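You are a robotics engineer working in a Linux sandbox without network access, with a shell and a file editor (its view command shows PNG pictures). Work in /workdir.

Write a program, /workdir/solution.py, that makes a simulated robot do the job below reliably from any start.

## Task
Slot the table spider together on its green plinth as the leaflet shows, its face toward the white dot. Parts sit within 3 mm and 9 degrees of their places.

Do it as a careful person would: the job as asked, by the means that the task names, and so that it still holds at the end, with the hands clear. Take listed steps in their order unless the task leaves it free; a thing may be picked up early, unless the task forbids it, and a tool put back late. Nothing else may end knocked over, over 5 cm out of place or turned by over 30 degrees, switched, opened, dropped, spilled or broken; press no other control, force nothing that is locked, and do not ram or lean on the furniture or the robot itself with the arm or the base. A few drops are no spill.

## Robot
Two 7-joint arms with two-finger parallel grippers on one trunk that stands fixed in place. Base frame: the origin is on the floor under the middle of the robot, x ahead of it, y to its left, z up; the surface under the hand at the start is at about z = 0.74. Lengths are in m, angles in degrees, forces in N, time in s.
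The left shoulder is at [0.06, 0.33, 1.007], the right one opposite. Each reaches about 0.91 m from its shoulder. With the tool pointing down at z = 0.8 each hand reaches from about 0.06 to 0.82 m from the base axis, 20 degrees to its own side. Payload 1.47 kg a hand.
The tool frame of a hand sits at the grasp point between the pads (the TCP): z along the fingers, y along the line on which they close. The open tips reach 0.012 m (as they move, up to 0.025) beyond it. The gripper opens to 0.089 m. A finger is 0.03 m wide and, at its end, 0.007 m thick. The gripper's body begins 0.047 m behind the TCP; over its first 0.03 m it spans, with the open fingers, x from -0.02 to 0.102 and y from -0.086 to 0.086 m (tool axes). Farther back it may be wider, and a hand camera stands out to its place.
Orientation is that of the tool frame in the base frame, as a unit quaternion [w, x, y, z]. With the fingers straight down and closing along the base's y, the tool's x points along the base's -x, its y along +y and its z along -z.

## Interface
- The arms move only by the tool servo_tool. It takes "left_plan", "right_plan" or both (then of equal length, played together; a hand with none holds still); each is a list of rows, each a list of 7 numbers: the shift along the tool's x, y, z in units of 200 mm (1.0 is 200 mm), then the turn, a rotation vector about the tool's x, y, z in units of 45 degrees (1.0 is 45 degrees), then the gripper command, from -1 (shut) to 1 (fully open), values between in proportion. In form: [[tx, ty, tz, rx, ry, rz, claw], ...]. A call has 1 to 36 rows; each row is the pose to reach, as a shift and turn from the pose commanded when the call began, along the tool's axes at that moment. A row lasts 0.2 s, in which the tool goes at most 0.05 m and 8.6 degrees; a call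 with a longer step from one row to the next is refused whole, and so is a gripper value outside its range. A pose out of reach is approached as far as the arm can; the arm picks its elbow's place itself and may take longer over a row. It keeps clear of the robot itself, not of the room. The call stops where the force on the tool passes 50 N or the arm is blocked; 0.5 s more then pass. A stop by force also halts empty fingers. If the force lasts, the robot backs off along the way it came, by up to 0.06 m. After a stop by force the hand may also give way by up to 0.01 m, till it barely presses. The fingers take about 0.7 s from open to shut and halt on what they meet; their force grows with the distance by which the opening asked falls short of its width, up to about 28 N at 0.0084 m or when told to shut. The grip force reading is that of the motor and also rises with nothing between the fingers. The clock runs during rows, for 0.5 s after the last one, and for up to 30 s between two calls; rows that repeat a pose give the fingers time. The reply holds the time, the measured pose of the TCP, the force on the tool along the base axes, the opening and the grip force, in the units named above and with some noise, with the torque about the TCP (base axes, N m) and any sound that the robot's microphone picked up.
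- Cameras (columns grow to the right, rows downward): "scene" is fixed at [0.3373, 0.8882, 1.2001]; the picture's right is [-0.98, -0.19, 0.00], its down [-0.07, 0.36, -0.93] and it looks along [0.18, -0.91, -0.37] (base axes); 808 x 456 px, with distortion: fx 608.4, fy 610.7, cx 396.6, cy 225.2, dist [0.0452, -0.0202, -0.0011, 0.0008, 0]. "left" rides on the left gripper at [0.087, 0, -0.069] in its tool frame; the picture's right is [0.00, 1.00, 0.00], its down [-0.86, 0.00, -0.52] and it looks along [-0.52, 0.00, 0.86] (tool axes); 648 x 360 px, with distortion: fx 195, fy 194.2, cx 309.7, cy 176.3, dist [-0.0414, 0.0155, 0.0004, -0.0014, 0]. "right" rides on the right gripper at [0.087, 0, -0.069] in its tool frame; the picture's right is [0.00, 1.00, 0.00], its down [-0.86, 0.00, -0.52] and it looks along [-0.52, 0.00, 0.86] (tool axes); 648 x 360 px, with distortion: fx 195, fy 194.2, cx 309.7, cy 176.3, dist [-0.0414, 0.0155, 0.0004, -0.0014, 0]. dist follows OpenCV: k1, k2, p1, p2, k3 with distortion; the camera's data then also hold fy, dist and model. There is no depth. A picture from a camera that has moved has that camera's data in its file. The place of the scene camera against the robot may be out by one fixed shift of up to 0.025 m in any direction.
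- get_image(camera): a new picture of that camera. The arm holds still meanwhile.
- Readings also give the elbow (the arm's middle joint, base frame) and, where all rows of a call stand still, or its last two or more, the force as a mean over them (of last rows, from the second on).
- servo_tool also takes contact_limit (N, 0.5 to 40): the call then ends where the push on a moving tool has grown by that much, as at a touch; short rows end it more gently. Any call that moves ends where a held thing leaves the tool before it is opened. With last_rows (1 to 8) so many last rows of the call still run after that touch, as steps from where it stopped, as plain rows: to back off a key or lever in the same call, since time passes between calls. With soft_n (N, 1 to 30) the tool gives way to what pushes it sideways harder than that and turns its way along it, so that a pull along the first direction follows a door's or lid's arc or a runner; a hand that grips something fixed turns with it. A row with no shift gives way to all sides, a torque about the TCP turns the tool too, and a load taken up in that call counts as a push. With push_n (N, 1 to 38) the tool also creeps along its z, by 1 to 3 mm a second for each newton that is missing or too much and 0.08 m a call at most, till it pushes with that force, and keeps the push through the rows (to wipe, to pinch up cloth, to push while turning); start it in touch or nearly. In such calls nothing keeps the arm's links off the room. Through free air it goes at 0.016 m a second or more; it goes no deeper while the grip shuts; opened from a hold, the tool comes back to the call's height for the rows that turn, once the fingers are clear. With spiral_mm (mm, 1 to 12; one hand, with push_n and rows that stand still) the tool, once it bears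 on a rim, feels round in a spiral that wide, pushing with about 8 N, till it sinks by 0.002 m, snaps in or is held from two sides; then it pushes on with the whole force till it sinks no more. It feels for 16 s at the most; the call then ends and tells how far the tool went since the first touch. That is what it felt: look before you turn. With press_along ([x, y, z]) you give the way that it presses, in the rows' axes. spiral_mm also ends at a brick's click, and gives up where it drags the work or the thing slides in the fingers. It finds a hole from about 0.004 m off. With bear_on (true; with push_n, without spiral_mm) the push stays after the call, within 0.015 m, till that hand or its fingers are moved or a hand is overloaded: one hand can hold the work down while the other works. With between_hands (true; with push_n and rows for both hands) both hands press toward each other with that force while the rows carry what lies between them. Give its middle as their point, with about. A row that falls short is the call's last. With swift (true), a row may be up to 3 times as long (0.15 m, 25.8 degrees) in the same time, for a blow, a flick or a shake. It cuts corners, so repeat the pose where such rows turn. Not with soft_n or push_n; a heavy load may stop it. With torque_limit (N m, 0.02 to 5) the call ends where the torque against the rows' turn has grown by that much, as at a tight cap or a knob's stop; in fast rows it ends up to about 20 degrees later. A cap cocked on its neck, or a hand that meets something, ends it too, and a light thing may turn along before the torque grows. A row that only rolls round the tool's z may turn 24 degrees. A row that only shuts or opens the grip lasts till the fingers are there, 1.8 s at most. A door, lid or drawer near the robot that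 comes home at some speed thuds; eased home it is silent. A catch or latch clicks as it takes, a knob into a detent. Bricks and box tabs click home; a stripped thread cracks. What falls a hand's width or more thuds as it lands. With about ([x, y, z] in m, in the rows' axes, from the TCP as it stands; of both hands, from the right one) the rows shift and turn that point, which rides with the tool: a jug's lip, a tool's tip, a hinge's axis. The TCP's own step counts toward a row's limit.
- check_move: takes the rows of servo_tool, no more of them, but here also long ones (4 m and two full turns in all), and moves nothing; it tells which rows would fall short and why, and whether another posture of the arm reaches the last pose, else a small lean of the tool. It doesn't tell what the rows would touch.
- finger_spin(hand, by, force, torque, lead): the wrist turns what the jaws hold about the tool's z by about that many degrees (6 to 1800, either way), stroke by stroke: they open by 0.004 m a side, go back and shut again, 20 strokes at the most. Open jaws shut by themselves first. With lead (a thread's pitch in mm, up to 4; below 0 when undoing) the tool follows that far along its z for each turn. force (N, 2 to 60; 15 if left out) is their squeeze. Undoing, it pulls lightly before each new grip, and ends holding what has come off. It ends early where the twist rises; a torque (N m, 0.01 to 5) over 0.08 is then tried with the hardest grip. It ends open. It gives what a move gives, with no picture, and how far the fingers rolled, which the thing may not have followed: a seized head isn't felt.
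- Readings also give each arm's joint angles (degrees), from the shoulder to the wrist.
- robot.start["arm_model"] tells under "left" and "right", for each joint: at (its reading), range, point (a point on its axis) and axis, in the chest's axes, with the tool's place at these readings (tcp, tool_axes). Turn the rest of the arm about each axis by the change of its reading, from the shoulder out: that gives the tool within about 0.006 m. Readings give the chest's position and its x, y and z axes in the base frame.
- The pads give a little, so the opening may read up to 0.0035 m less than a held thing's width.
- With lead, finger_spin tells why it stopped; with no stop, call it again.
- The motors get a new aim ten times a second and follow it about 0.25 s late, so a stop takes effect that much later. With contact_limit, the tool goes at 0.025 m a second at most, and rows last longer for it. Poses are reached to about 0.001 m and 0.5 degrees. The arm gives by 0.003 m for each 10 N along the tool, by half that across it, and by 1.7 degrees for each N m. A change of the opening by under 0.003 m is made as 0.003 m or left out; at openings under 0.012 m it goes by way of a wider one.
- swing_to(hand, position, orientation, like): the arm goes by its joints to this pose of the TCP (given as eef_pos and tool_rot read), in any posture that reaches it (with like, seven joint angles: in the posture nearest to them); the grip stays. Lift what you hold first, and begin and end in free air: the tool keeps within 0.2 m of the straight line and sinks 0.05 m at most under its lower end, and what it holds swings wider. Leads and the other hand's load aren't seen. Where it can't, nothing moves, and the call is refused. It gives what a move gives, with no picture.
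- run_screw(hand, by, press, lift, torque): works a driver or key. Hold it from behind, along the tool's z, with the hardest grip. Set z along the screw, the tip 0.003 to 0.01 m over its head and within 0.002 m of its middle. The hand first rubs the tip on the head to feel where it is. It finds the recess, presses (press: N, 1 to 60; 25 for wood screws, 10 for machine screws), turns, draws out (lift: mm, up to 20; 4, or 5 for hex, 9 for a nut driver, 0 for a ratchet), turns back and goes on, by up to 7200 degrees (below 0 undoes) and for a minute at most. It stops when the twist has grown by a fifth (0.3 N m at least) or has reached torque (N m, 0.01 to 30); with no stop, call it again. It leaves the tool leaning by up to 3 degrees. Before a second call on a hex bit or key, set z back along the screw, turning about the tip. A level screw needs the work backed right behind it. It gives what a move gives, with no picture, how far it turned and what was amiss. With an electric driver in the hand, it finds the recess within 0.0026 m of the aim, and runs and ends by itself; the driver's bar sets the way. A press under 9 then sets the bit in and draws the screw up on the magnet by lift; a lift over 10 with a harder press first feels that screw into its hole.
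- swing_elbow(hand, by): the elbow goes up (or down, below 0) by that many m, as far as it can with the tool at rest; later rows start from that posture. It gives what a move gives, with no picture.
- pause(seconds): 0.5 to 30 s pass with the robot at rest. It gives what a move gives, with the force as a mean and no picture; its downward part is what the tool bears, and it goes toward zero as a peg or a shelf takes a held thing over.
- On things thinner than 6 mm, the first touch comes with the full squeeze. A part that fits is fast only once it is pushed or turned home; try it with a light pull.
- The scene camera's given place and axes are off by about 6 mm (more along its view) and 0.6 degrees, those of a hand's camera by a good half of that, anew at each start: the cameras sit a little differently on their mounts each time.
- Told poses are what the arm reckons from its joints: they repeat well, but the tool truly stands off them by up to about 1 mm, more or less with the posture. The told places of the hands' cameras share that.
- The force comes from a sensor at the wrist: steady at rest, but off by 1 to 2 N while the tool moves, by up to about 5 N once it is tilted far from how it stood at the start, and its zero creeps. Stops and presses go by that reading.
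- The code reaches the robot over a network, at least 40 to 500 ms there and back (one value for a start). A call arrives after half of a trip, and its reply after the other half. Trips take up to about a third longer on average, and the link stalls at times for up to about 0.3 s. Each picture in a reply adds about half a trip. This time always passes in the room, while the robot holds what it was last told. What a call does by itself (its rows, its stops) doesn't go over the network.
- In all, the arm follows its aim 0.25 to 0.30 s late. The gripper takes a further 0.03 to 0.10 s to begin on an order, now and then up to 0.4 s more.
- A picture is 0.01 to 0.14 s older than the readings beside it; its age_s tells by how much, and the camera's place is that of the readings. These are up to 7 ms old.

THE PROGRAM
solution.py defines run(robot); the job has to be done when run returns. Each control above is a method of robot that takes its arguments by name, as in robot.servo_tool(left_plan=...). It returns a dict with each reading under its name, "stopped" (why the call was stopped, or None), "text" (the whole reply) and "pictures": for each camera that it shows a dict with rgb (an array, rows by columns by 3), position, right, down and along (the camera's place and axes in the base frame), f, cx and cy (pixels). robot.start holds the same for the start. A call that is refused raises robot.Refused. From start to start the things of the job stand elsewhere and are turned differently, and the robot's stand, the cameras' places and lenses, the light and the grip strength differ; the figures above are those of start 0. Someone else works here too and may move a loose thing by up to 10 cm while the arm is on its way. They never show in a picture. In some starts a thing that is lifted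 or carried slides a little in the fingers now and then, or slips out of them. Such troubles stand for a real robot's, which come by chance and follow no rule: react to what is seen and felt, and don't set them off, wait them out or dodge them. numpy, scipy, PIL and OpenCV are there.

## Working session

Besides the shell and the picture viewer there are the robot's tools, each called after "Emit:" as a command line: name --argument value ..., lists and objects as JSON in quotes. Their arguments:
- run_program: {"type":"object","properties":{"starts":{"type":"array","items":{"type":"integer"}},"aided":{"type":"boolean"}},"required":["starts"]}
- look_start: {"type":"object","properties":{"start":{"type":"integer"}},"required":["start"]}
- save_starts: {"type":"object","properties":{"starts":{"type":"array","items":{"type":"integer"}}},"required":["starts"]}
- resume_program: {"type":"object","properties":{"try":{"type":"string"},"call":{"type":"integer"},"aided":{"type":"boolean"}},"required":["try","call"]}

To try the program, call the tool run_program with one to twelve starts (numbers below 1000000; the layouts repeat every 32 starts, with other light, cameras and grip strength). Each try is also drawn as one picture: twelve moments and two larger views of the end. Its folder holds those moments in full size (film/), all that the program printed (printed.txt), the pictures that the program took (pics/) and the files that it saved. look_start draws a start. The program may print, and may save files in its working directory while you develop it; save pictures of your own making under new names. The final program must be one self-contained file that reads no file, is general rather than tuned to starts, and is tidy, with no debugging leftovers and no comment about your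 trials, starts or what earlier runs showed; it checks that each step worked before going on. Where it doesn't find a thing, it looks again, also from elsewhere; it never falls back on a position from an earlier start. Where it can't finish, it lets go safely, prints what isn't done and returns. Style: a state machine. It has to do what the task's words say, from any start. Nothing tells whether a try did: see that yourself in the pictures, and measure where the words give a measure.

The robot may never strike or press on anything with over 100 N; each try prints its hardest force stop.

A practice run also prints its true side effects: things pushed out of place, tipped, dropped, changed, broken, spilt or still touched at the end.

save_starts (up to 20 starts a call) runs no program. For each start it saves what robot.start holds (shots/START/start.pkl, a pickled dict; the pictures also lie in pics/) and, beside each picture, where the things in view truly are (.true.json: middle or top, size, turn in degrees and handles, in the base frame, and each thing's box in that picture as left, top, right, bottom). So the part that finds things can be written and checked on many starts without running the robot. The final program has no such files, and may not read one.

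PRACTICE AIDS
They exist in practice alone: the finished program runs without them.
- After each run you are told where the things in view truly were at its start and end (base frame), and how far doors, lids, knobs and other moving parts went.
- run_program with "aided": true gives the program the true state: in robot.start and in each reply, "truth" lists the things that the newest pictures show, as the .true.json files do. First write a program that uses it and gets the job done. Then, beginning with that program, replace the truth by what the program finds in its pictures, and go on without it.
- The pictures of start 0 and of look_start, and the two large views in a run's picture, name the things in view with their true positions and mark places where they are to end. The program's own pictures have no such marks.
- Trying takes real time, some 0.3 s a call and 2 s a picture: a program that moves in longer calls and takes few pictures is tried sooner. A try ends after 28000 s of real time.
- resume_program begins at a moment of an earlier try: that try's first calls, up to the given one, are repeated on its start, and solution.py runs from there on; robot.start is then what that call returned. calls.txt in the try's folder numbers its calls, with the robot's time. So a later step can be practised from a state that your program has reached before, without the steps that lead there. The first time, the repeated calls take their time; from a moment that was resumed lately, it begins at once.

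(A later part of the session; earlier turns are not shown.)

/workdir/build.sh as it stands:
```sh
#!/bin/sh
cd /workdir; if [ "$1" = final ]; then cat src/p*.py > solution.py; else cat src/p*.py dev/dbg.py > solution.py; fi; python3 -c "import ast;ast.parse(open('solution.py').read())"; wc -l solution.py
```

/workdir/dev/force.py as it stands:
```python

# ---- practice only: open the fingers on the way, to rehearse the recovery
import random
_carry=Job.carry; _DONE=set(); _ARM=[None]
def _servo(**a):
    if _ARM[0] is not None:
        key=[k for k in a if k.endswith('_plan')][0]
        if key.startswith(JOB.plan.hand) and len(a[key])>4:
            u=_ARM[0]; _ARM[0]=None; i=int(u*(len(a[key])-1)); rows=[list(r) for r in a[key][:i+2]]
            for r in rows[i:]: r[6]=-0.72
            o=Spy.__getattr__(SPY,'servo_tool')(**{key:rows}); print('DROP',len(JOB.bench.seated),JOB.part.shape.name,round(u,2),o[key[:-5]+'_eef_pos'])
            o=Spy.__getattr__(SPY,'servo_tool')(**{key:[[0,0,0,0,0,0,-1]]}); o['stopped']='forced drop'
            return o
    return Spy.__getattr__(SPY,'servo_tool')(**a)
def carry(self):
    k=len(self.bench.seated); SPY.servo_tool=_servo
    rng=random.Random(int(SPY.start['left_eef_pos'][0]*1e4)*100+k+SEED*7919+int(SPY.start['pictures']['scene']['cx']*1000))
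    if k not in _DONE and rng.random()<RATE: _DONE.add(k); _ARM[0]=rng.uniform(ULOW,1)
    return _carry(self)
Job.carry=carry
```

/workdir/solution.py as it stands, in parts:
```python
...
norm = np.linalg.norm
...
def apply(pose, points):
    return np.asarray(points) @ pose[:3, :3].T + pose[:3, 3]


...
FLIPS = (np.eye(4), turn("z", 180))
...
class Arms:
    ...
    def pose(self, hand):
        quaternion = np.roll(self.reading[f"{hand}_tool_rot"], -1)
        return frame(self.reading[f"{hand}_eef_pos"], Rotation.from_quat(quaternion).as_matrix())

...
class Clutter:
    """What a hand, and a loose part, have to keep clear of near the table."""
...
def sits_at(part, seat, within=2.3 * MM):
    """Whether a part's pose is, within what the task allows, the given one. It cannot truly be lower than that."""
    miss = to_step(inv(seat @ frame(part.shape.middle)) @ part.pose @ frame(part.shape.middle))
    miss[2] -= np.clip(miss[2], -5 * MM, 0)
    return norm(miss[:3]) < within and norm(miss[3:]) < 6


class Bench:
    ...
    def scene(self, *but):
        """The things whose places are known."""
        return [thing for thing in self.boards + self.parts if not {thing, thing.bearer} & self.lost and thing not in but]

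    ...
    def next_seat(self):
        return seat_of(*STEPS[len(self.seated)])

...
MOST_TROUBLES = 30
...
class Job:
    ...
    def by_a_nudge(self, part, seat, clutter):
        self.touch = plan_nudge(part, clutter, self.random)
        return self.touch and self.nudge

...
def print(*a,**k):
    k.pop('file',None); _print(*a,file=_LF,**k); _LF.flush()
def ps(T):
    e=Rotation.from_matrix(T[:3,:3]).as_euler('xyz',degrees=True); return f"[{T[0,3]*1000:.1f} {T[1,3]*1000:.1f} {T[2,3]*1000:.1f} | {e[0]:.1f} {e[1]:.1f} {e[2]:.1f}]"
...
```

```bash
cd /workdir; cat src/p1_geometry.py src/p4_arms.py
```

```text
from dataclasses import dataclass
from itertools import product

import cv2
import numpy as np
from scipy.ndimage import gaussian_filter
from scipy.spatial.transform import Rotation

# ---------------------------------------------------------------------------------------------
# Poses: 4 x 4 matrices, lengths in m, angles in degrees
# ---------------------------------------------------------------------------------------------
MM = 0.001
UP = np.array([0.0, 0.0, 1.0])
inv = np.linalg.inv
norm = np.linalg.norm


def frame(position=(0, 0, 0), axes=np.eye(3)):
    pose = np.eye(4)
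    pose[:3, :3], pose[:3, 3] = axes, position
    return pose


def shift(x=0.0, y=0.0, z=0.0):
    return frame((x, y, z))


def turn(axis, angle):
    return frame(axes=Rotation.from_euler(axis, angle, degrees=True).as_matrix())


def from_step(step):
    """The pose of a shift and a rotation vector."""
    return frame(step[:3], Rotation.from_rotvec(step[3:], degrees=True).as_matrix())


def to_step(pose):
    return np.r_[pose[:3, 3], Rotation.from_matrix(pose[:3, :3]).as_rotvec(degrees=True)]


def tidy(pose):
    """The nearest true rotation, with the same position."""
    return frame(pose[:3, 3], Rotation.from_matrix(pose[:3, :3]).as_matrix())


def apply(pose, points):
    return np.asarray(points) @ pose[:3, :3].T + pose[:3, 3]


def moved(pose, by):
    """The pose shifted along the base axes."""
    return frame(by) @ pose


def heading(vector):
    return float(np.degrees(np.arctan2(vector[1], vector[0])))


def wrap(angle):
    return (angle + 180.0) % 360.0 - 180.0


def unit(vectors):
    return vectors / np.maximum(norm(vectors, axis=-1, keepdims=True), 1e-12)


# ---------------------------------------------------------------------------------------------
# Moving
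# ---------------------------------------------------------------------------------------------
HANDS = ("left", "right")
SIDE = {"left": 1.0, "right": -1.0}
OTHER = {"left": "right", "right": "left"}
SHOULDER = {hand: np.array([0.06, 0.33 * SIDE[hand], 1.007]) for hand in HANDS}
WRIST = np.array([0, 0, -0.247])      # in the tool frame
LONGEST_STRETCH = 0.638
FULL_GAP = 0.0888
POINTING_DOWN = frame(axes=np.diag([-1.0, 1.0, -1.0]))
HAND_BALLS = np.array([(0, 0, 0.005, 0.025), (0, 0.025, -0.045, 0.035), (0, -0.025, -0.045, 0.035), (0, 0.02, -0.09, 0.045),
                       (0, -0.02, -0.09, 0.045), (0, 0, -0.14, 0.06), (0, 0, -0.2, 0.06), (0, 0, -0.27, 0.06),
                       (0.087, 0, -0.069, 0.028), (0.06, 0, -0.105, 0.028)])


class Trouble(Exception):
    """A step did not work out."""


def tool_pose(position, yaw, lean=0.0, roll=0.0):
    """Fingers down and the camera looking toward yaw; a lean lays the hand over that way."""
    return frame(position) @ turn("z", yaw) @ turn("y", lean) @ turn("x", roll) @ POINTING_DOWN


TALLEST = TABLE_Z + 0.125             # the top of anything on the boards
EMPTY_HEIGHT = TALLEST + 0.045        # the height of the TCP at which an empty hand clears everything
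REST = {hand: tool_pose((0.40, 0.37 * SIDE[hand], 1.0), 45 * SIDE[hand]) for hand in HANDS}
REST_JOINTS = [-6, -26, 0, 137, 0, 69, -142]


def stretch(hand, pose):
    """How far the arm has to stretch from the shoulder to its wrist joint."""
    wrist = apply(pose, WRIST) - SHOULDER[hand]
    axial = wrist @ pose[:3, 2]
    return np.hypot(axial, norm(wrist - axial * pose[:3, 2]) - 0.076)


def winding(hand, pose, near=180.0):
    """How far the last joint is turned, from 0 at one of its stops to 360 at the other."""
    return near + wrap(SIDE[hand] * (heading(-pose[:3, 0]) - heading(apply(pose, WRIST) - SHOULDER[hand])) - near)


def reaches(hand, pose):
    return stretch(hand, pose) <= LONGEST_STRETCH and 18 < winding(hand, pose) < 335


def within_reach(hand, pose):
    """The pose, drawn toward the shoulder as far as is needed."""
    for _ in range(150):
        if stretch(hand, pose) <= LONGEST_STRETCH:
            break
        pose = moved(pose, 2 * MM * unit((SHOULDER[hand] - apply(pose, WRIST)) * (1, 1, 0)))
    return pose


def coordinates(hand, pose, near=180.0):
    """The arguments of tool_pose, with the yaw counted so that no path crosses the wrist's stop."""
    _, lean, roll = Rotation.from_matrix((pose @ POINTING_DOWN)[:3, :3]).as_euler("ZYX", degrees=True)
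    yaw = heading(apply(pose, WRIST) - SHOULDER[hand]) + SIDE[hand] * winding(hand, pose, near)
    return np.r_[pose[:3, 3], yaw, lean, roll]


def arm_balls(hand, pose):
    """Balls (middle and radius) that cover the hand and the forearm."""
    wrist = apply(pose, WRIST)
    back = unit(SHOULDER[hand] + 0.1 * UP - wrist)
    forearm = [(*(wrist + back * length), 0.09) for length in (0.08, 0.15, 0.22, 0.29, 0.36)]
    return np.vstack([np.c_[apply(pose, HAND_BALLS[:, :3]), HAND_BALLS[:, 3]], forearm])


def clearance(balls, others):
    return (norm(balls[:, None, :3] - others[:, :3], axis=2) - balls[:, 3:] - others[:, 3]).min()


class Arms:
    """Both arms: keeps the commanded poses, the newest readings and the cameras' offsets."""

    def __init__(self, robot):
        self.robot, self.reading = robot, robot.start
        self.aim = self.poses()
        self.last_hold = self.poses()     # where each hand last was with something between its fingers
        self.opening = self.gaps()
        self.mount = {hand: Thing(None, np.eye(4)) for hand in HANDS}

    def pose(self, hand):
        quaternion = np.roll(self.reading[f"{hand}_tool_rot"], -1)
        return frame(self.reading[f"{hand}_eef_pos"], Rotation.from_quat(quaternion).as_matrix())

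    def poses(self):
        return {hand: self.pose(hand) for hand in HANDS}

    def gaps(self):
        return {hand: self.reading[f"{hand}_finger_gap"] for hand in HANDS}

    def joints(self, hand):
        return self.reading[f"{hand}_joint angles"]

    def view(self, hand, picture):
        return View(picture, hand, self.mount[hand], self.poses(), self.gaps())

    def look(self, *hands):
        views = [self.view(hand, self.robot.get_image(camera=hand)["pictures"][hand]) for hand in hands]
        for view in views:
            view.tools.update({other.hand: other.tools[other.hand] for other in views})
        return views

    def play(self, hand, poses, **options):
        """Run one row for each pose. Returns why the call was stopped, or None."""
        start, claw = self.aim[hand], np.clip(2 * self.opening[hand] / FULL_GAP - 1, -1, 1)
        rows = [[*(to_step(inv(start) @ pose) / np.repeat([0.2, 45.0], 3)).tolist(), float(claw)] for pose in poses]
        self.reading = self.robot.servo_tool(**{f"{hand}_plan": rows}, **options)
        stopped, reached = self.reading["stopped"], self.pose(hand)
        self.aim[hand] = tidy(poses[-1])
        if stopped or self.gaps()[hand] > 1 * MM:
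            self.last_hold[hand] = reached
        miss = to_step(inv(poses[-1]) @ reached)
        if stopped or norm(miss[:3]) > 2.5 * MM or norm(miss[3:]) > 1:
            self.aim[hand] = reached
        if norm(miss[:3]) > 6 * MM or norm(miss[3:]) > 3:
            return stopped or "it fell short"
        return stopped

    def move(self, hand, *goals, step=0.035, settle=1, **options):
        """Go straight from goal to goal, at most step a row. Returns why it stopped, or None."""
        poses, last = [], self.aim[hand]
        for goal in goals:
            change = to_step(inv(last) @ goal)
            count = int(max(norm(change[:3]) / step, norm(change[3:]) / 8.0) + 0.999)
            poses += [last @ from_step(change * (i + 1) / count) for i in range(count)]
            last = goal
        poses += [last] * (settle or not poses)
        for i in range(0, len(poses), 36):
            stopped = self.play(hand, poses[i:i + 36], **options)
            if stopped:
                return stopped
        return None

    def go(self, hand, *goals, **options):
        """A move through free air, which has to arrive."""
        stopped = self.move(hand, *goals, **options)
        if stopped and not self.reading["stopped"] and norm((goals[-1] - self.aim[hand])[:3, 3]) < 0.015:
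            stopped = self.move(hand, goals[-1], **options)
        if stopped:
            raise Trouble(f"the {hand} hand did not arrive: {stopped}")

    def feel(self, hand, goal, limit, step=0.004):
        """A slow move that ends at a touch. Returns how far short of the goal it ended."""
        stopped = self.move(hand, goal, step=step, settle=0, contact_limit=limit)
        return norm((goal - self.aim[hand])[:3, 3]) if stopped else 0.0

    def route(self, hand, goal, height=EMPTY_HEIGHT, step=0.035):
        """Poses that rise till the TCP is at least at this height, cross over and come down on the goal."""
        start = coordinates(hand, self.aim[hand], self.joints(hand)[6] + 180)
        end = coordinates(hand, goal)
        start[2], end[2] = max(start[2], height), max(end[2], height)
        count = int(max(norm((end - start)[:3]) / (0.97 * step), norm((end - start)[3:]) / 7.5)) + 2
        return [within_reach(hand, tool_pose(c[:3], *c[3:])) for c in np.linspace(start, end, count)] + [goal]

    def travel(self, hand, goal, height=EMPTY_HEIGHT, step=0.035):
        self.go(hand, *self.route(hand, goal, height, step), step=step)

    def rest(self, hand):
        """Go out of the way, and set the elbow back on top, far from the shoulder's stops."""
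        if abs(self.joints(hand)[0]) > 165:
            self.reading = self.robot.swing_elbow(hand=hand, by=-0.08)
        if np.abs(self.aim[hand] - REST[hand]).max() > 0.02:
            self.travel(hand, REST[hand])
        if abs(self.joints(hand)[2]) > 10:
            quaternion = np.roll(Rotation.from_matrix(REST[hand][:3, :3]).as_quat(), 1)
            self.reading = self.robot.swing_to(hand=hand, position=REST[hand][:3, 3].tolist(),
                                               orientation=quaternion.tolist(), like=REST_JOINTS)
            self.aim[hand] = self.pose(hand)

    def take_turn(self, hand):
        """Clear the way for this hand, and undo a twisted posture of its arm."""
        self.rest(OTHER[hand])
        if abs(self.joints(hand)[2]) > 40:
            self.rest(hand)

    def grip(self, hand, opening):
        self.opening[hand] = opening
        self.play(hand, [self.aim[hand]] * 3)

    def holds(self, hand, width):
        """Whether the fingers have halted on something of this width; the pads give a little."""
        return max(width - 4 * MM, 2 * MM) < self.gaps()[hand] < width + 2 * MM

    def grab(self, hand, width):
        self.grip(hand, 0.0)
        return self.holds(hand, width)

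    def withdraw(self, hand):
        """Let go of whatever is between the fingers, back out and go to rest."""
        if self.opening[hand] == 0 and self.gaps()[hand] > 1 * MM:
            self.grip(hand, self.gaps()[hand] + (4 if self.holds(hand, THICK) else 10) * MM)
        if self.aim[hand][2, 3] < EMPTY_HEIGHT or self.opening[hand] > 0:
            self.move(hand, self.aim[hand] @ shift(z=-0.035 * (np.abs(self.aim[hand] - REST[hand]).max() > 0.02)), step=0.012)
        self.rest(hand)
```

```bash
cd /workdir; cat src/p5_plan.py
```

```text
# ---------------------------------------------------------------------------------------------
# Planning grips, and where the free hand watches from
# ---------------------------------------------------------------------------------------------
@dataclass
class Plan:
    """Which hand takes a part, the tool's pose on that part, and whether it goes in turned round."""
    hand: str
    grasp: np.ndarray
    flip: np.ndarray
    cost: float


def grasp_of(plate, lean=0.0, offset=0.0):
    """The tool's pose in the frame of the plate that it holds."""
    return shift(offset, 0, plate.grip_height) @ turn("y", lean) @ shift(z=finger_reach(THICK)) @ POINTING_DOWN


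def grasps_of(plate):
    """The plate's grasps, each with a cost; the plain ones come first."""
    if plate is SPINE:
        ways = [(lean, offset) for lean in (0, -10, 10, -18, 20, 30) for offset in (0, -20, 20, -35, 35)]
    else:
        ways = [(lean, -4 * (lean > 25)) for lean in (0, 8, 16, 24, 32)]
    return sorted((((lean / 8) ** 2 + (offset / 20) ** 2, grasp_of(plate, lean, offset * MM)) for lean, offset in ways),
                  key=lambda way: way[0])


def seat_of(plate, notch):
    """The plate's final pose on the plinth."""
    if plate is SPINE:
        return shift(z=-TAB_DEPTH)
    return shift(notch * MM, 0, NOTCH_FLOOR - plate.slot_top) @ turn("z", 90)


def carrying_height(plate):
    """The height of the TCP at which the held plate clears everything."""
    return TALLEST + 0.012 + plate.grip_height + finger_reach(THICK)


def lifted(pose, height):
    return moved(pose, UP * max(height - pose[2, 3], 0))


def plan_transfer(hand, plate, source, target, allowed=lambda tool: True):
    """The cheapest way for this hand to take the plate from one pose to the other, or None."""
    plans = []
    for cost, grasp in grasps_of(plate):
        if plans and cost > plans[0].cost:
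            break
        for first in FLIPS:
            pick = source @ first @ grasp
            if not (reaches(hand, pick) and reaches(hand, moved(pick, 0.025 * UP))):
                continue
            for second in [first] if plate is SPINE else FLIPS:
                place = target @ second @ grasp
                if reaches(hand, place) and reaches(hand, moved(place, 0.07 * UP)) and allowed(pick):
                    swing = abs(coordinates(hand, pick)[3] - coordinates(hand, place)[3])
                    awkward = 0.3 * (place[1, 0] * SIDE[hand] < 0)
                    plans.append(Plan(hand, first @ grasp, second @ first, cost + swing / 400 + awkward))
        plans.sort(key=lambda plan: plan.cost)
    return plans[0] if plans else None


def board_gap(board, pose, other):
    """The room between a board at this pose and another one."""
    return other.shape.beyond(apply(inv(other.pose) @ pose, board.shape.points)).min()


def shown_to(watcher, part, tool):
    """The holding tool's pose, turned about the vertical so that a round plate faces the watcher's camera squarely."""
    place = tool @ part.pose
    middle = apply(place, part.shape.middle)
    angle = wrap(2 * (heading(apply(watcher, CAMERA_IN_TOOL[:3, 3]) - middle) - heading(place[:3, 1]))) / 2
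    turned = frame(middle) @ turn("z", angle) @ frame(-middle) @ tool
    return turned if part.shape.round and reaches(part.bearer, turned) else tool


def plan_watch(arms, hand, part, high, low, others):
    """Poses from which this hand's camera sees a part that the other hand holds high and low over its seat; the best first."""
    worker, place = OTHER[hand], high @ part.pose
    spot, outline = apply(place, (0, 0, part.shape.mouth)), part.shape.points[::3]
    at_slot = np.abs(outline[:, 0]) < (45 if part.shape is SPINE else 5) * MM
    at_slot &= outline[:, 2] < max(part.shape.slot_top, TAB_DEPTH) + MM
    taken = np.vstack([np.vstack([arm_balls(worker, tool), np.insert(apply(tool @ part.pose, outline), 3, 0, axis=1)])
                       for tool in (moved(low, -0.03 * UP), low, high, moved(high, 0.03 * UP))])
    hull, candidates = hand_points(0.0), []
    for bearing, distance, aside, lean in product(range(0, 360, 12), (0.15, 0.18, 0.21, 0.25), (-50, -35, -20, 20, 35, 50), (0, -20, -40)):
        if abs(place[:3, 1] @ turn("z", bearing)[:3, 0]) < 0.45:
            continue
        pose = tool_pose((0, 0, 0), bearing + aside, lean)
        eye = apply(frame(spot) @ turn("z", bearing), (-distance, 0, 0.3 * distance))
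        pose = lifted(moved(pose, eye - apply(pose, CAMERA_IN_TOOL[:3, 3])), TALLEST + 0.015 - apply(pose, hull)[:, 2].min())
        camera = pose @ CAMERA_IN_TOOL
        local = apply(inv(camera), spot)
        in_view = local[2] > 0.8 * abs(local[0]) + 0.01 and local[2] > 1.5 * abs(local[1])
        in_room = max(pose[0, 3], camera[0, 3]) < spot[0] + 0.1 and norm(apply(pose, WRIST)[:2]) > 0.27
        if in_view and in_room and reaches(hand, pose) and clearance(arm_balls(hand, pose), taken) > 0.025:
            candidates.append(((unit(camera[:3, 3] - spot) @ place[:3, 1]) ** 2 / norm(local), pose))
    candidates.sort(key=lambda candidate: -candidate[0])

    def worth(size, pose):
        shown, camera = shown_to(pose, part, high), pose @ CAMERA_IN_TOOL
        gaps = [clearance(arm_balls(hand, passed), taken) for passed in arms.route(hand, pose)]
        if min(*gaps, clearance(arm_balls(hand, pose), arm_balls(worker, shown))) < 0.015:
            return 0
        picture = dict(zip(("right", "down", "along", "position"), camera[:3].T), rgb=np.zeros((360, 648, 3)), f=195, cx=310, cy=176)
        above, below = (View(picture, hand, arms.mount[hand], {worker: tool}, {hand: 0.0, worker: THICK})
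                        .sees(apply(tool @ part.pose, outline), others) for tool in (shown, low))
        askew = part.shape.round * abs(unit(apply(inv(shown @ part.pose), camera[:3, 3]))[0])
        return size * above.mean() * above[at_slot].mean() * (1 + below.mean()) * (1 - askew)

    ranked = sorted(((worth(*candidate), candidate[1]) for candidate in candidates[:70]), key=lambda entry: -entry[0])
    return [pose for value, pose in ranked if value > 0.6 * ranked[0][0]]


# ---------------------------------------------------------------------------------------------
# Planning how to get a fallen part back into a hand
# ---------------------------------------------------------------------------------------------
FINGER_HALF = 15.5 * MM
PLAY = 12 * MM                # by which the fingers stand wider than what they are to take
CAMERA_AND_WRIST = np.array([((0.06, -0.024, -0.11), (0.104, 0.024, -0.048)), ((-0.055, -0.07, -0.3), (0.075, 0.07, -0.105))])


@dataclass
class Pinch:
    """A grip on a plate: the hand, the tool's pose on the plate and the width between the pads."""
    hand: str
    grasp: np.ndarray
    width: float
    play: float = PLAY


def tilt(pose):
    """How far a tool is from pointing down."""
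    return float(np.degrees(np.arccos(np.clip(-pose[2, 2], -1, 1))))


def hand_solids(gap):
    return np.vstack([hand_boxes(gap), CAMERA_AND_WRIST])


def hand_points(gap):
    grid = np.array(list(product(np.linspace(0, 1, 7), np.linspace(0, 1, 3), np.linspace(0, 1, 7))))
    return np.vstack([low + grid * (high - low) for low, high in hand_solids(gap)])


def hand_room(tool, gap, points):
    """How near the nearest of the points comes to the hand."""
    local, solids = apply(inv(tool), points)[:, None], hand_solids(gap)
    return np.maximum(solids[:, 0] - local, local - solids[:, 1]).max(2).min(initial=0.05)


def approach(tool):
    """The poses by which a hand comes to a grip."""
    back = tool @ shift(z=-0.03)
    return [moved(back, 0.05 * UP), moved(back, 0.025 * UP), back, tool @ shift(z=-0.015), tool]


class Clutter:
    """What a hand, and a loose part, have to keep clear of near the table."""

    def __init__(self, things):
        self.boards = [thing for thing in things if isinstance(thing.shape, Board)]
        self.plates = [(thing.shape, thing.place()) for thing in things if thing not in self.boards]
        self.points = np.vstack([np.zeros((1, 3))] + [apply(place, np.vstack([plate.points[::3], plate.inside[::8]])) for plate, place in self.plates])

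    def room(self, hand, tool, gap):
        """The least room on the way to this pose; below zero if the hand cannot get there."""
        if tilt(tool) > 65 or not (reaches(hand, tool) and reaches(hand, approach(tool)[1])):
            return -1.0
        hull = apply(tool, hand_points(gap))
        over_ground = (hull[:, 2] - ground_height(hull, self.boards)).min() + 3 * MM
        near = self.points[norm(self.points - tool[:3, 3], axis=1) < 0.2]
        return over_ground if over_ground < 0 else min(hand_room(pose, gap, near) for pose in approach(tool)) - THICK / 2

    def lets_by(self, part, *ways):
        """Whether a loose part can go these ways, one after the other, without running into a plate. Where it leans on one does not count."""
        body = apply(part.pose, np.vstack([part.shape.points[::2], part.shape.inside[::5]]))
        for plate, place in self.plates:
            stops = [apply(inv(place), body + by) for by in np.cumsum([0 * UP, *ways], axis=0)]
            apart = ~plate.hides(stops[0], stops[0], 1.5 * MM)
            if any(plate.hides(start[apart], end[apart], -1 * MM).any() for start, end in zip(stops, stops[1:])):
                return False
        return True

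    def lets_out(self, part, tool):
        """Whether the part can follow a hand that leaves as it came."""
        return self.lets_by(part, (approach(tool)[2] - tool)[:3, 3], 0.12 * UP)

    def free_spots(self):
        """Places on the boards where a part can be laid down, the roomiest first."""
        spots = np.vstack([apply(board.pose, [(x, y, 0) for x in np.arange(-0.08, 0.081, 0.02) for y in np.arange(-0.08, 0.07, 0.02)])
                           for board in self.boards])
        room = np.minimum(norm(spots[:, None, :2] - self.points[:, :2], axis=2).min(1), 0.1)
        return spots[np.argsort(0.02 * np.abs(spots[:, 1]) - room)]


def edge_pinches(plate, pose):
    """Grasps (cost, tool's pose on the plate, width) on two opposite edges of a plate, from its upper face."""
    inward, grasps = np.array([0, -1.0 if pose[2, 1] > 0 else 1.0, 0]), []
    for point, way, normal in zip(plate.points[::3], plate.ways[::3], plate.normals[::3]):
        along, across = ((plate.points - point) @ np.array([way, -normal]).T).T
        width = across[(np.abs(along) < 1 * MM) & (across > 2 * MM)].min(initial=1)
        strip = across[(np.abs(along) < FINGER_HALF + 2 * MM) & (across > -0.02) & (across < width + 0.02)]
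        if 6 * MM < width < FULL_GAP - PLAY and np.ptp(strip) < width + 1.6 * MM:
            site = frame(point - normal * width / 2 + inward * THICK / 2, np.array([np.cross(normal, inward), normal, inward]).T)
            for pitch in 0, -15, 15, -30, 30:
                corner = shift(x=-3 * MM * np.sign(pitch)) @ turn("y", pitch) @ shift(x=FINGER_HALF * np.sign(pitch))
                grasps.append(((pitch / 15) ** 2, site @ corner @ shift(z=-finger_reach(width)), width))
    return grasps


def face_pinches(plate):
    """Grasps on the two faces of a plate, from any side."""
    grasps, through = [], np.array([0, 0.01, 0])
    for point, normal in zip(plate.points[::4], plate.normals[::4]):
        if plate.hides(point[None] - 6 * MM * normal + through, point - 6 * MM * normal - through, -1 * MM)[0]:
            site = frame(point - 6 * MM * normal, np.array([np.cross(unit(through), -normal), unit(through), -normal]).T)
            for flip, pitch in product(FLIPS, (0, -25, 25, -50, 50)):
                tip = turn("y", pitch) @ shift(x=pitch / 5 * MM, z=4 * MM)
                grasps.append((1 + (pitch / 25) ** 2, site @ flip @ tip @ shift(z=-finger_reach(THICK)), THICK))
    return grasps


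def roomy_pinches(part, grasps, play, clutter, random):
    """Those of the grasps that a hand can get to and bring the part out with, the best first."""
    ranked = []
    for hand, (cost, grasp, width) in product(HANDS, grasps):
        tool = part.pose @ grasp
        room = clutter.room(hand, tool, width + play)
        if room > 0 and (width > THICK or hand_room(grasp, width + play, part.shape.points) > 2 * MM) and clutter.lets_out(part, tool):
            leverage = norm(apply(grasp, (0, 0, finger_reach(width))) - part.shape.middle)
            ranked.append((cost + (tilt(tool) / 30) ** 2 + 0.012 / (room + 0.002) + 10 * leverage + random.random(), Pinch(hand, grasp, width, play)))
    return [pinch for _, pinch in sorted(ranked, key=lambda entry: entry[0])]


def plan_nudge(part, clutter, random):
    """How a fingertip can slide a loose part toward more room: the hand, its pose as it touches and the way; or None."""
    plate, rim = part.shape, apply(part.pose, part.shape.points[::2])
    middle, normal = rim.mean(0), part.pose[:3, 1] * np.sign(part.pose[2, 1])
    if normal[2] > 0.7:
        spots = apply(part.pose, plate.inside) + normal * THICK / 2
    else:
        spots, normal = rim[rim[:, 2] > rim[:, 2].max() - 0.012], UP

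    def promise(way):
        room = np.minimum(norm((rim + way)[:, None, :2] - clutter.points[:, :2], axis=2).min(1), 0.04).mean()
        far = min(stretch(hand, tool_pose(middle + way, 0)) for hand in HANDS) - 0.57
        astray = min(board.shape.beyond(apply(inv(board.pose), middle + way)) for board in clutter.boards) + 0.012
        return room - max(far, 0) - 0.7 * max(astray, 0) - 0.05 * norm(way) + random.uniform(0, 0.003)

    ways = [length * turn("z", bearing)[:3, 0] for bearing, length in product(range(0, 360, 15), (0.02, 0.04, 0.06))]
    ways = [way for way in ways if clutter.lets_by(part, way) and (ground_height(rim + way, clutter.boards) < rim[:, 2] + 0.5 * MM).all()]
    for way in sorted(ways, key=promise, reverse=True)[:12]:
        touches = []
        for spot in random.choice(spots, 300):
            tool = tool_pose(spot, random.uniform(0, 360), *random.uniform(-45, 45, 2) * random.random())
            corner = np.clip(-10 * normal @ tool[:3, :2], -1, 1) * (FINGER_HALF, 7 * MM)
            tool, hand = tool @ shift(*-corner, -finger_reach(0)), random.choice(HANDS)
            room = clutter.room(hand, tool, 0)
            if room > 0 and hand_room(moved(tool, 4 * MM * UP), 0, rim) > 0 and min(clutter.room(hand, moved(tool, way * share), 0) for share in (0.5, 1)) > 0:
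                touches.append(((tilt(tool) / 30) ** 2 + 0.012 / (room + 0.002) + 60 * norm(spot - middle - 0.01 * unit(way)), str(hand), tool))
        if touches:
            return *min(touches, key=lambda touch: touch[0])[1:], way
    return None


def plan_handover(pinch, plate, middle, target):
    """The pose in which to hold out a plate that is pinched by its edges, and the other hand's plan, if any."""
    giver, taker = pinch.hand, OTHER[pinch.hand]
    facing = FLIPS[int(pinch.grasp[1, 2] * SIDE[giver] > 0)]
    hull = np.vstack([apply(pinch.grasp, hand_points(gap)) for gap in (pinch.width, pinch.width + PLAY)])

    def easy(hand, tool):
        return tilt(tool) < 63 and all(reaches(hand, pose) and 50 < winding(hand, pose) < 310 for pose in (tool, tool @ shift(z=-0.12)))

    for swivel, slope in product((0, -30, 30), (45, 30, 60)):
        pose = frame(middle) @ turn("z", swivel) @ turn("x", slope * SIDE[giver]) @ facing @ shift(z=-plate.grip_height)
        if easy(giver, pose @ pinch.grasp):
            plan = plan_transfer(taker, plate, pose, target, lambda tool: easy(taker, tool) and min(
                hand_room(inv(pose) @ tool @ shift(z=-back), THICK + 1.5 * PLAY, hull) for back in (0, 0.02, 0.04)) > 1.5 * MM)
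            if plan:
                return pose, plan
    return None, None
```

```bash
cd /workdir; ./build.sh; cat dev/sm.sh dev/seat.sh dev/f.sh; cat dev/lib.py
```

```text
1991 solution.py
#!/bin/bash
# sm.sh N [lines per run]
for d in $(ls -d /workdir/runs/$(printf %03d $1)_*); do echo "== $(basename $d)"; grep -v '^      ' $d/log.txt | grep -E '^[a-z_]+: |Traceback|Error|^drag|TROUBLES|Not in|^DROP|^retrieve|^pick_up|^nudge|^lay_down' | grep -v 'forced drop' | grep -v '^drag.*plinth' | sed -E "s/; the commanded pose.*//; s/ t=[0-9.]*//; s/  */ /g; s/ mounts.*//; s/the (left|right) hand did not arrive: stopped in row ([0-9]+) \(.*\): the held thing left the tool/SLIP \1 row \2/; s/, \[\('[a-z ]*',/ true/; s/array//; s/ \[[-0-9. ]*\|[-0-9. ]*\] tilt/ tilt/" | cut -c1-150 | awk -v m=${2:-14} '{k=$1" "$2" "$3" "$4" "$5; if(k==last){n++} else {if(n>0&&c<m)print "   (x" n+1 ")"; n=0; if(c++<m||$1=="TROUBLES")print}; last=k}'; done
#!/bin/bash
for d in $(ls -d /workdir/runs/$(printf %03d $1)_*); do echo; echo -n "== $(basename $d)"; awk '/^carry n/{m=0;a=0} /^measure n/{m++} /fit#.* align/{a++} /^seat n|^stand_spine n/{printf "\n%s %s m%d a%d:", $2,substr($4,1,3),m,a} /^      HELD/{gsub(/ +/," "); printf " rot %s%s", $7, $0} /^      @/{gsub(/ +/," "); printf " %s", $0} /^seat:|^stand_spine:/{printf " STOP"}' $d/log.txt | sed -E 's/ @ [0-9]+//g; s/\] \[[^]]*\] F \[[^]]*\]/]/g; s/HELD \[[^]]*\]//; s/array//; s/[(),]//g; s/  +/ /g; s/\[ /[/g' | cut -c1-150; done
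f () 
{ 
    awk -v a="$2" -v b="$3" '{ if (match($0,/(n=|fit#|# )[0-9]+/)) { s=substr($0,RSTART,RLENGTH); gsub(/[^0-9]/,"",s); n=s+0 } } n>=a && n<=b' runs/$1/log.txt | grep -vE "^(recover|calibrate|choose|carry n|align n)|follow_slide|fit_afresh" | sed -E 's/stopped in row ([0-9]+) \(.*\): /row \1 /; s/the force on the tool changed by as much as was asked; the commanded pose now.*\[\]//; s/  +/ /g; s/plint:[0-9./]* //; s/cam\[[^]]*\]//' | cut -c1-170
}
import glob,pickle,sys,json
for _f in sorted(glob.glob('/workdir/src/p*.py')): exec(compile(open(_f).read(),_f,'exec'))
np.set_printoptions(precision=4,suppress=True,linewidth=170)
SHAPES={s.name:s for s in (SPINE,SMALL,MEDIUM,LARGE,FACE,SHORT,LONG,PLINTH,DISC_RACK,LEG_RACK)}
def reading_tools(r):
    return ({h:frame(r[h+'_eef_pos'],Rotation.from_quat(np.roll(r[h+'_tool_rot'],-1)).as_matrix()) for h in ('left','right')},{h:r[h+'_finger_gap'] for h in ('left','right')})
class Run:
    def __init__(s,k):
        a,b=str(k).split(':'); s.dir=f'/workdir/runs/{int(a):03d}_start{b}'; s.L={l['n']:l for l in pickle.load(open(s.dir+'/views.pkl','rb'))}
    def views(s,*ns):
        V=[]
        for n in ns:
            l=s.L[n]; p=dict(l['picture']); p['rgb']=cv2.imdecode(p['rgb'],1)
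            V.append(View(p,l['hand'],Thing(None,l['mount']),l['tools'],l['gaps']))
        if len({v.hand for v in V})==len(V)==2:
            for v in V: v.tools.update({o.hand:o.tools[o.hand] for o in V})
        return V
    def things(s,n):
        T=[Thing(SHAPES[a],b) for a,b,c in s.L[n]['things']]
        for t,(a,b,c) in zip(T,s.L[n]['things']): t.bearer=T[c] if isinstance(c,int) else c
        return T
    def truth(s,n): return [(t['name'],t.get('centre'),t.get('yaw'),t.get('tilt')) for t in s.L[n]['truth'] or []]
def draw(view,things,scene=(),scale=3,reach=2,around=None,size=110,marks=True):
    im=cv2.resize(view.image[:,:,::-1].clip(0,255).astype(np.uint8),None,fx=scale,fy=scale,interpolation=cv2.INTER_CUBIC)
    for t in things if marks else []:
        m=match_edges(view,t,scene,reach)
        if not len(m.points): continue
        px=view.project(apply(view.place_of(t),m.points)); ms=m.misses()
        for p,w,e in zip(px,m.weights,ms):
            c=(0,0,255) if w==0 else (0,255,255) if abs(e)>0.8 else (255,255,0)
            cv2.circle(im,tuple(np.round(((p+0.5)*scale-0.5)*4).astype(int)),3,c,-1,cv2.LINE_AA,2)
    if around is not None:
        c=view.project(apply(view.place_of(around),np.array([[0,0,getattr(around.shape,'height',0)/2]])))[0]
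        im=cv2.getRectSubPix(im,(size*scale,size*scale),tuple((c*scale).round().astype(float)))
    return np.ascontiguousarray(im[::-1,::-1])
def tile(ims,cols,out='/workdir/dev/a.png'):
    h=max(i.shape[0] for i in ims); w=max(i.shape[1] for i in ims); rows=-(-len(ims)//cols)
    M=np.zeros((rows*h,cols*w,3),np.uint8)
    for k,i in enumerate(ims): M[k//cols*h:k//cols*h+i.shape[0],k%cols*w:k%cols*w+i.shape[1]]=i
    cv2.imwrite(out,M)
def ps(T): 
    e=Rotation.from_matrix(T[:3,:3]).as_euler('xyz',degrees=True); return f"[{T[0,3]*1000:.2f} {T[1,3]*1000:.2f} {T[2,3]*1000:.2f} | {e[0]:.2f} {e[1]:.2f} {e[2]:.2f}]"
```

Emit:
run_program --starts '[25,30,57,62]' --aided true

```text
start 25: the program ran to its end; ended at 679 s after 353 calls; force stops 0; side effects: none; picture: runs/028_start25/film.png
truly, at the start (base frame, m): web plinth middle [0.651, 0.015, 0.747], turned -95.0 degrees; spider spine middle [0.738, -0.265, 0.78], turned -90.0 degrees; spider face middle [0.563, -0.269, 0.771], turned -90.0 degrees; short leg pair middle [0.523, 0.332, 0.786], turned -92.0 degrees; long leg pair middle [0.657, 0.288, 0.799], turned -92.0 degrees; long leg pair middle [0.737, 0.286, 0.799], turned -92.0 degrees; short leg pair middle [0.586, 0.25, 0.786], turned -92.0 degrees; small body disc middle [0.563, -0.349, 0.765], turned -90.0 degrees; medium body disc middle [0.564, -0.184, 0.773], turned -90.0 degrees; large body disc middle [0.643, -0.259, 0.78], turned -90.0 degrees; medium body disc middle [0.643, -0.354, 0.773], turned -90.0 degrees; small body disc middle [0.644, -0.174, 0.765], turned -90.0 degrees; disc rack middle [0.663, -0.264, 0.746], turned -90.0 degrees; leg rack middle [0.637, 0.289, 0.746], turned -92.0 degrees
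truly, at the end (base frame, m): web plinth middle [0.657, -0.005, 0.747], turned -100.0 degrees; spider spine middle [0.658, -0.005, 0.78], turned -10.0 degrees; spider face middle [0.568, 0.01, 0.821], turned -100.0 degrees; short leg pair middle [0.588, 0.007, 0.796], turned -100.0 degrees; long leg pair middle [0.628, 0.0, 0.809], turned -100.0 degrees; long leg pair middle [0.608, 0.003, 0.809], turned -99.0 degrees; short leg pair middle [0.647, -0.003, 0.796], turned -100.0 degrees; small body disc middle [0.746, -0.02, 0.811], turned -100.0 degrees; medium body disc middle [0.726, -0.016, 0.817], turned -100.0 degrees; large body disc middle [0.706, -0.013, 0.822], turned -100.0 degrees; medium body disc middle [0.687, -0.01, 0.817], turned -99.0 degrees; small body disc middle [0.667, -0.006, 0.811], turned -100.0 degrees; leg rack middle [0.637, 0.289, 0.746], turned -92.0 degrees; disc rack middle [0.663, -0.264, 0.746], turned -90.0 degrees; red flat plug middle [0.74, -0.474, 0.745], turned -180.0 degrees
TROUBLES 0 seated 11

start 30: the program ran to its end; ended at 615 s after 353 calls; force stops 0; side effects: none; picture: runs/028_start30/film.png
truly, at the start (base frame, m): web plinth middle [0.698, -0.134, 0.747], turned -92.0 degrees; spider spine middle [0.703, -0.418, 0.78], turned -90.0 degrees; spider face middle [0.528, -0.424, 0.771], turned -90.0 degrees; short leg pair middle [0.504, 0.177, 0.786], turned -90.0 degrees; long leg pair middle [0.639, 0.137, 0.799], turned -90.0 degrees; long leg pair middle [0.719, 0.137, 0.799], turned -90.0 degrees; short leg pair middle [0.569, 0.097, 0.786], turned -90.0 degrees; small body disc middle [0.528, -0.504, 0.765], turned -90.0 degrees; medium body disc middle [0.528, -0.339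, 0.773], turned -90.0 degrees; large body disc middle [0.608, -0.413, 0.78], turned -90.0 degrees; medium body disc middle [0.608, -0.508, 0.773], turned -90.0 degrees; small body disc middle [0.608, -0.328, 0.765], turned -90.0 degrees; leg rack middle [0.619, 0.137, 0.746], turned -90.0 degrees
truly, at the end (base frame, m): web plinth middle [0.697, -0.132, 0.747], turned -91.0 degrees; spider spine middle [0.697, -0.132, 0.78], turned -1.0 degrees; spider face middle [0.607, -0.131, 0.821], turned -91.0 degrees; short leg pair middle [0.627, -0.131, 0.796], turned -91.0 degrees; long leg pair middle [0.667, -0.132, 0.809], turned -91.0 degrees; long leg pair middle [0.647, -0.131, 0.809], turned -91.0 degrees; short leg pair middle [0.687, -0.132, 0.796], turned -91.0 degrees; small body disc middle [0.787, -0.134, 0.811], turned -91.0 degrees; medium body disc middle [0.767, -0.134, 0.817], turned -91.0 degrees; large body disc middle [0.747, -0.133, 0.822], turned -91.0 degrees; medium body disc middle [0.727, -0.133, 0.817], turned -91.0 degrees; small body disc middle [0.707, -0.133, 0.811], turned -91.0 degrees; disc rack middle [0.628, -0.418, 0.746], turned -90.0 degrees; leg rack middle [0.619, 0.137, 0.746], turned -90.0 degrees
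TROUBLES 0 seated 11

start 57: the program ran to its end; ended at 704 s after 398 calls; force stops 0; side effects: none; picture: runs/028_start57/film.png
truly, at the start (base frame, m): web plinth middle [0.651, 0.015, 0.747], turned -95.0 degrees; spider spine middle [0.738, -0.265, 0.78], turned -90.0 degrees; spider face middle [0.563, -0.269, 0.771], turned -90.0 degrees; short leg pair middle [0.523, 0.332, 0.786], turned -92.0 degrees; long leg pair middle [0.657, 0.288, 0.799], turned -92.0 degrees; long leg pair middle [0.737, 0.286, 0.799], turned -92.0 degrees; short leg pair middle [0.586, 0.25, 0.786], turned -92.0 degrees; small body disc middle [0.563, -0.349, 0.765], turned -90.0 degrees; medium body disc middle [0.564, -0.184, 0.773], turned -90.0 degrees; large body disc middle [0.643, -0.259, 0.78], turned -90.0 degrees; medium body disc middle [0.643, -0.354, 0.773], turned -90.0 degrees; small body disc middle [0.644, -0.174, 0.765], turned -90.0 degrees; leg rack middle [0.637, 0.289, 0.746], turned -92.0 degrees; disc rack middle [0.663, -0.264, 0.746], turned -90.0 degrees
truly, at the end (base frame, m): web plinth middle [0.659, 0.008, 0.747], turned -96.0 degrees; spider spine middle [0.66, 0.007, 0.78], turned -6.0 degrees; spider face middle [0.57, 0.016, 0.821], turned -96.0 degrees; short leg pair middle [0.59, 0.014, 0.796], turned -96.0 degrees; long leg pair middle [0.629, 0.01, 0.809], turned -95.0 degrees; long leg pair middle [0.61, 0.012, 0.809], turned -96.0 degrees; short leg pair middle [0.649, 0.008, 0.796], turned -95.0 degrees; small body disc middle [0.749, -0.002, 0.811], turned -96.0 degrees; medium body disc middle [0.729, 0.0, 0.817], turned -96.0 degrees; large body disc middle [0.709, 0.002, 0.822], turned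 -96.0 degrees; medium body disc middle [0.689, 0.004, 0.817], turned -96.0 degrees; small body disc middle [0.669, 0.006, 0.811], turned -95.0 degrees; leg rack middle [0.637, 0.289, 0.746], turned -92.0 degrees; disc rack middle [0.663, -0.264, 0.746], turned -90.0 degrees; red flat plug middle [0.74, -0.474, 0.745], turned -180.0 degrees
TROUBLES 2 seated 11

start 62: the program ran to its end; ended at 730 s after 364 calls; force stops 0; side effects: none; picture: runs/028_start62/film.png
truly, at the start (base frame, m): web plinth middle [0.698, -0.134, 0.747], turned -92.0 degrees; spider spine middle [0.703, -0.418, 0.78], turned -90.0 degrees; spider face middle [0.528, -0.424, 0.771], turned -90.0 degrees; short leg pair middle [0.504, 0.177, 0.786], turned -90.0 degrees; long leg pair middle [0.639, 0.137, 0.799], turned -90.0 degrees; long leg pair middle [0.719, 0.137, 0.799], turned -90.0 degrees; short leg pair middle [0.569, 0.097, 0.786], turned -90.0 degrees; small body disc middle [0.528, -0.504, 0.765], turned -90.0 degrees; medium body disc middle [0.528, -0.339, 0.773], turned -90.0 degrees; large body disc middle [0.608, -0.413, 0.78], turned -90.0 degrees; medium body disc middle [0.608, -0.508, 0.773], turned -90.0 degrees; small body disc middle [0.608, -0.328, 0.765], turned -90.0 degrees; leg rack middle [0.619, 0.137, 0.746], turned -90.0 degrees
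truly, at the end (base frame, m): web plinth middle [0.701, -0.132, 0.747], turned -91.0 degrees; spider spine middle [0.702, -0.132, 0.78], turned -1.0 degrees; spider face middle [0.611, -0.131, 0.821], turned -91.0 degrees; short leg pair middle [0.632, -0.131, 0.796], turned -91.0 degrees; long leg pair middle [0.672, -0.132, 0.809], turned -91.0 degrees; long leg pair middle [0.652, -0.131, 0.809], turned -91.0 degrees; short leg pair middle [0.691, -0.132, 0.796], turned -91.0 degrees; small body disc middle [0.791, -0.135, 0.811], turned -91.0 degrees; medium body disc middle [0.771, -0.134, 0.817], turned -91.0 degrees; large body disc middle [0.751, -0.134, 0.822], turned -91.0 degrees; medium body disc middle [0.731, -0.133, 0.817], turned -91.0 degrees; small body disc middle [0.711, -0.133, 0.811], turned -91.0 degrees; disc rack middle [0.627, -0.418, 0.746], turned -90.0 degrees; leg rack middle [0.619, 0.137, 0.746], turned -90.0 degrees
TROUBLES 1 seated 11
```

```bash
cd /workdir; bash dev/sm.sh 28; cat >> dev/force.py <<'EOF'

import os
_retrieve=Job.retrieve; _NUDGED={}
def retrieve(self):
    k=len(self.bench.seated)
    if NUDGE and _NUDGED.get(k,0)<NUDGE:
        _NUDGED[k]=_NUDGED.get(k,0)+1
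        seat=self.bench.plinth.pose@self.bench.next_seat()
        if not any(sits_at(self.part,seat@f) for f in FLIPS):
            print('retrieve (forced nudge)',self.part.shape.name,ps(self.part.pose),[t for t in SPY.known.values() if norm(np.subtract(t[1],apply(self.part.pose,self.part.shape.middle)))<0.012])
            s=self.by_a_nudge(self.part,seat,Clutter(self.bench.scene(self.part)))
            if s: return s
    return _retrieve(self)
Job.retrieve=retrieve
EOF
cat > fb.sh <<'EOF'
#!/bin/sh
cd /workdir; ./build.sh; echo "RATE=$1; SEED=${2:-0}; MOST_TROUBLES=${3:-16}; ULOW=${4:-0}; NUDGE=${5:-0}" >> solution.py; cat dev/force.py >> solution.py
EOF
./fb.sh 0.5 2 40 0.3 1
```

```text
== 028_start25
TROUBLES 0 seated 11 cpu 56
== 028_start30
TROUBLES 0 seated 11 cpu 55
== 028_start57
pick: the short leg pair has slipped out of the fingers
retrieve n=302 short leg pair ('[524.0 331.9 749.3 | -0.3 4.2 89.2]' true [0.523, 0.334, 0.791], -91.0, 4)]) 
pick_up n=302 short leg pair left w4.0 play 24 tilt 4 then carry 
pick: the face has slipped out of the fingers
retrieve n=347 face ('[562.3 -267.5 744.2 | 0.5 -1.2 89.6]' true [0.563, -0.268, 0.771], -90.0, 0)]) 
pick_up n=347 face right w4.0 play 24 tilt 1 then carry 
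TROUBLES 2 seated 11 cpu 79
== 028_start62
carry: SLIP left row 17
retrieve n=218 short leg pair ('[575.1 -37.0 753.0 | 0.2 0.6 -90.2]' true [0.575, -0.038, 0.795], -90.0, 0)]) 
pick_up n=218 short leg pair left w4.0 play 24 tilt 1 then carry 
TROUBLES 1 seated 11 cpu 67
1991 solution.py
```

Emit:
run_program --starts '[3,12]' --aided true

```text
start 3: the program ran to its end; ended at 923 s after 463 calls; force stops 0; side effects: none; picture: runs/029_start3/film.png
truly, at the start (base frame, m): web plinth middle [0.696, -0.053, 0.747], turned -92.0 degrees; spider spine middle [0.706, -0.325, 0.78], turned -91.0 degrees; spider face middle [0.531, -0.326, 0.771], turned -91.0 degrees; short leg pair middle [0.523, 0.271, 0.786], turned -87.0 degrees; long leg pair middle [0.66, 0.24, 0.799], turned -87.0 degrees; long leg pair middle [0.74, 0.244, 0.799], turned -87.0 degrees; short leg pair middle [0.593, 0.195, 0.786], turned -87.0 degrees; small body disc middle [0.53, -0.406, 0.765], turned -91.0 degrees; medium body disc middle [0.533, -0.241, 0.773], turned -91.0 degrees; large body disc middle [0.612, -0.318, 0.78], turned -91.0 degrees; medium body disc middle [0.61, -0.413, 0.773], turned -91.0 degrees; small body disc middle [0.613, -0.233, 0.765], turned -91.0 degrees; leg rack middle [0.64, 0.238, 0.746], turned -87.0 degrees
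truly, at the end (base frame, m): web plinth middle [0.703, -0.064, 0.747], turned -98.0 degrees; spider spine middle [0.704, -0.065, 0.78], turned -8.0 degrees; spider face middle [0.614, -0.052, 0.821], turned -98.0 degrees; short leg pair middle [0.634, -0.055, 0.796], turned -98.0 degrees; long leg pair middle [0.674, -0.06, 0.809], turned -98.0 degrees; long leg pair middle [0.654, -0.058, 0.809], turned -98.0 degrees; short leg pair middle [0.693, -0.063, 0.796], turned -98.0 degrees; small body disc middle [0.792, -0.077, 0.811], turned -98.0 degrees; medium body disc middle [0.773, -0.074, 0.817], turned -98.0 degrees; large body disc middle [0.753, -0.071, 0.822], turned -98.0 degrees; medium body disc middle [0.733, -0.068, 0.817], turned -98.0 degrees; small body disc middle [0.713, -0.066, 0.811], turned -98.0 degrees; disc rack middle [0.631, -0.323, 0.746], turned -91.0 degrees; leg rack middle [0.64, 0.238, 0.746], turned -87.0 degrees
TROUBLES 4 seated 11

start 12: the program ran to its end; ended at 2577 s after 1066 calls; force stops 0; side effects: tsp face on the floor; picture: runs/029_start12/film.png
truly, at the start (base frame, m): web plinth middle [0.589, -0.006, 0.747], turned -93.0 degrees; spider spine middle [0.71, -0.265, 0.78], turned -90.0 degrees; spider face middle [0.535, -0.27, 0.771], turned -90.0 degrees; short leg pair middle [0.523, 0.324, 0.786], turned -92.0 degrees; long leg pair middle [0.656, 0.279, 0.799], turned -92.0 degrees; long leg pair middle [0.736, 0.276, 0.799], turned -92.0 degrees; short leg pair middle [0.585, 0.242, 0.786], turned -92.0 degrees; small body disc middle [0.535, -0.35, 0.765], turned -90.0 degrees; medium body disc middle [0.535, -0.185, 0.773], turned -90.0 degrees; large body disc middle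 [0.615, -0.26, 0.78], turned -90.0 degrees; medium body disc middle [0.615, -0.355, 0.773], turned -90.0 degrees; small body disc middle [0.615, -0.175, 0.765], turned -90.0 degrees; disc rack middle [0.635, -0.265, 0.746], turned -90.0 degrees; leg rack middle [0.636, 0.28, 0.746], turned -92.0 degrees
truly, at the end (base frame, m): web plinth middle [0.591, -0.01, 0.747], turned -94.0 degrees; spider spine middle [0.592, -0.01, 0.78], turned -4.0 degrees; spider face middle [0.609, -0.119, 0.002], turned 164.0 degrees; short leg pair middle [0.522, -0.006, 0.796], turned -95.0 degrees; long leg pair middle [0.561, -0.009, 0.809], turned -94.0 degrees; long leg pair middle [0.542, -0.007, 0.809], turned -93.0 degrees; short leg pair middle [0.581, -0.01, 0.796], turned 86.0 degrees; small body disc middle [0.681, -0.016, 0.811], turned 86.0 degrees; medium body disc middle [0.661, -0.015, 0.817], turned -94.0 degrees; large body disc middle [0.641, -0.014, 0.822], turned -94.0 degrees; medium body disc middle [0.621, -0.012, 0.817], turned -94.0 degrees; small body disc middle [0.601, -0.011, 0.811], turned 86.0 degrees; leg rack middle [0.636, 0.28, 0.746], turned -92.0 degrees; disc rack middle [0.635, -0.265, 0.746], turned -90.0 degrees; red flat plug middle [0.74, -0.474, 0.745], turned -180.0 degrees
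TROUBLES 53 seated 10
```

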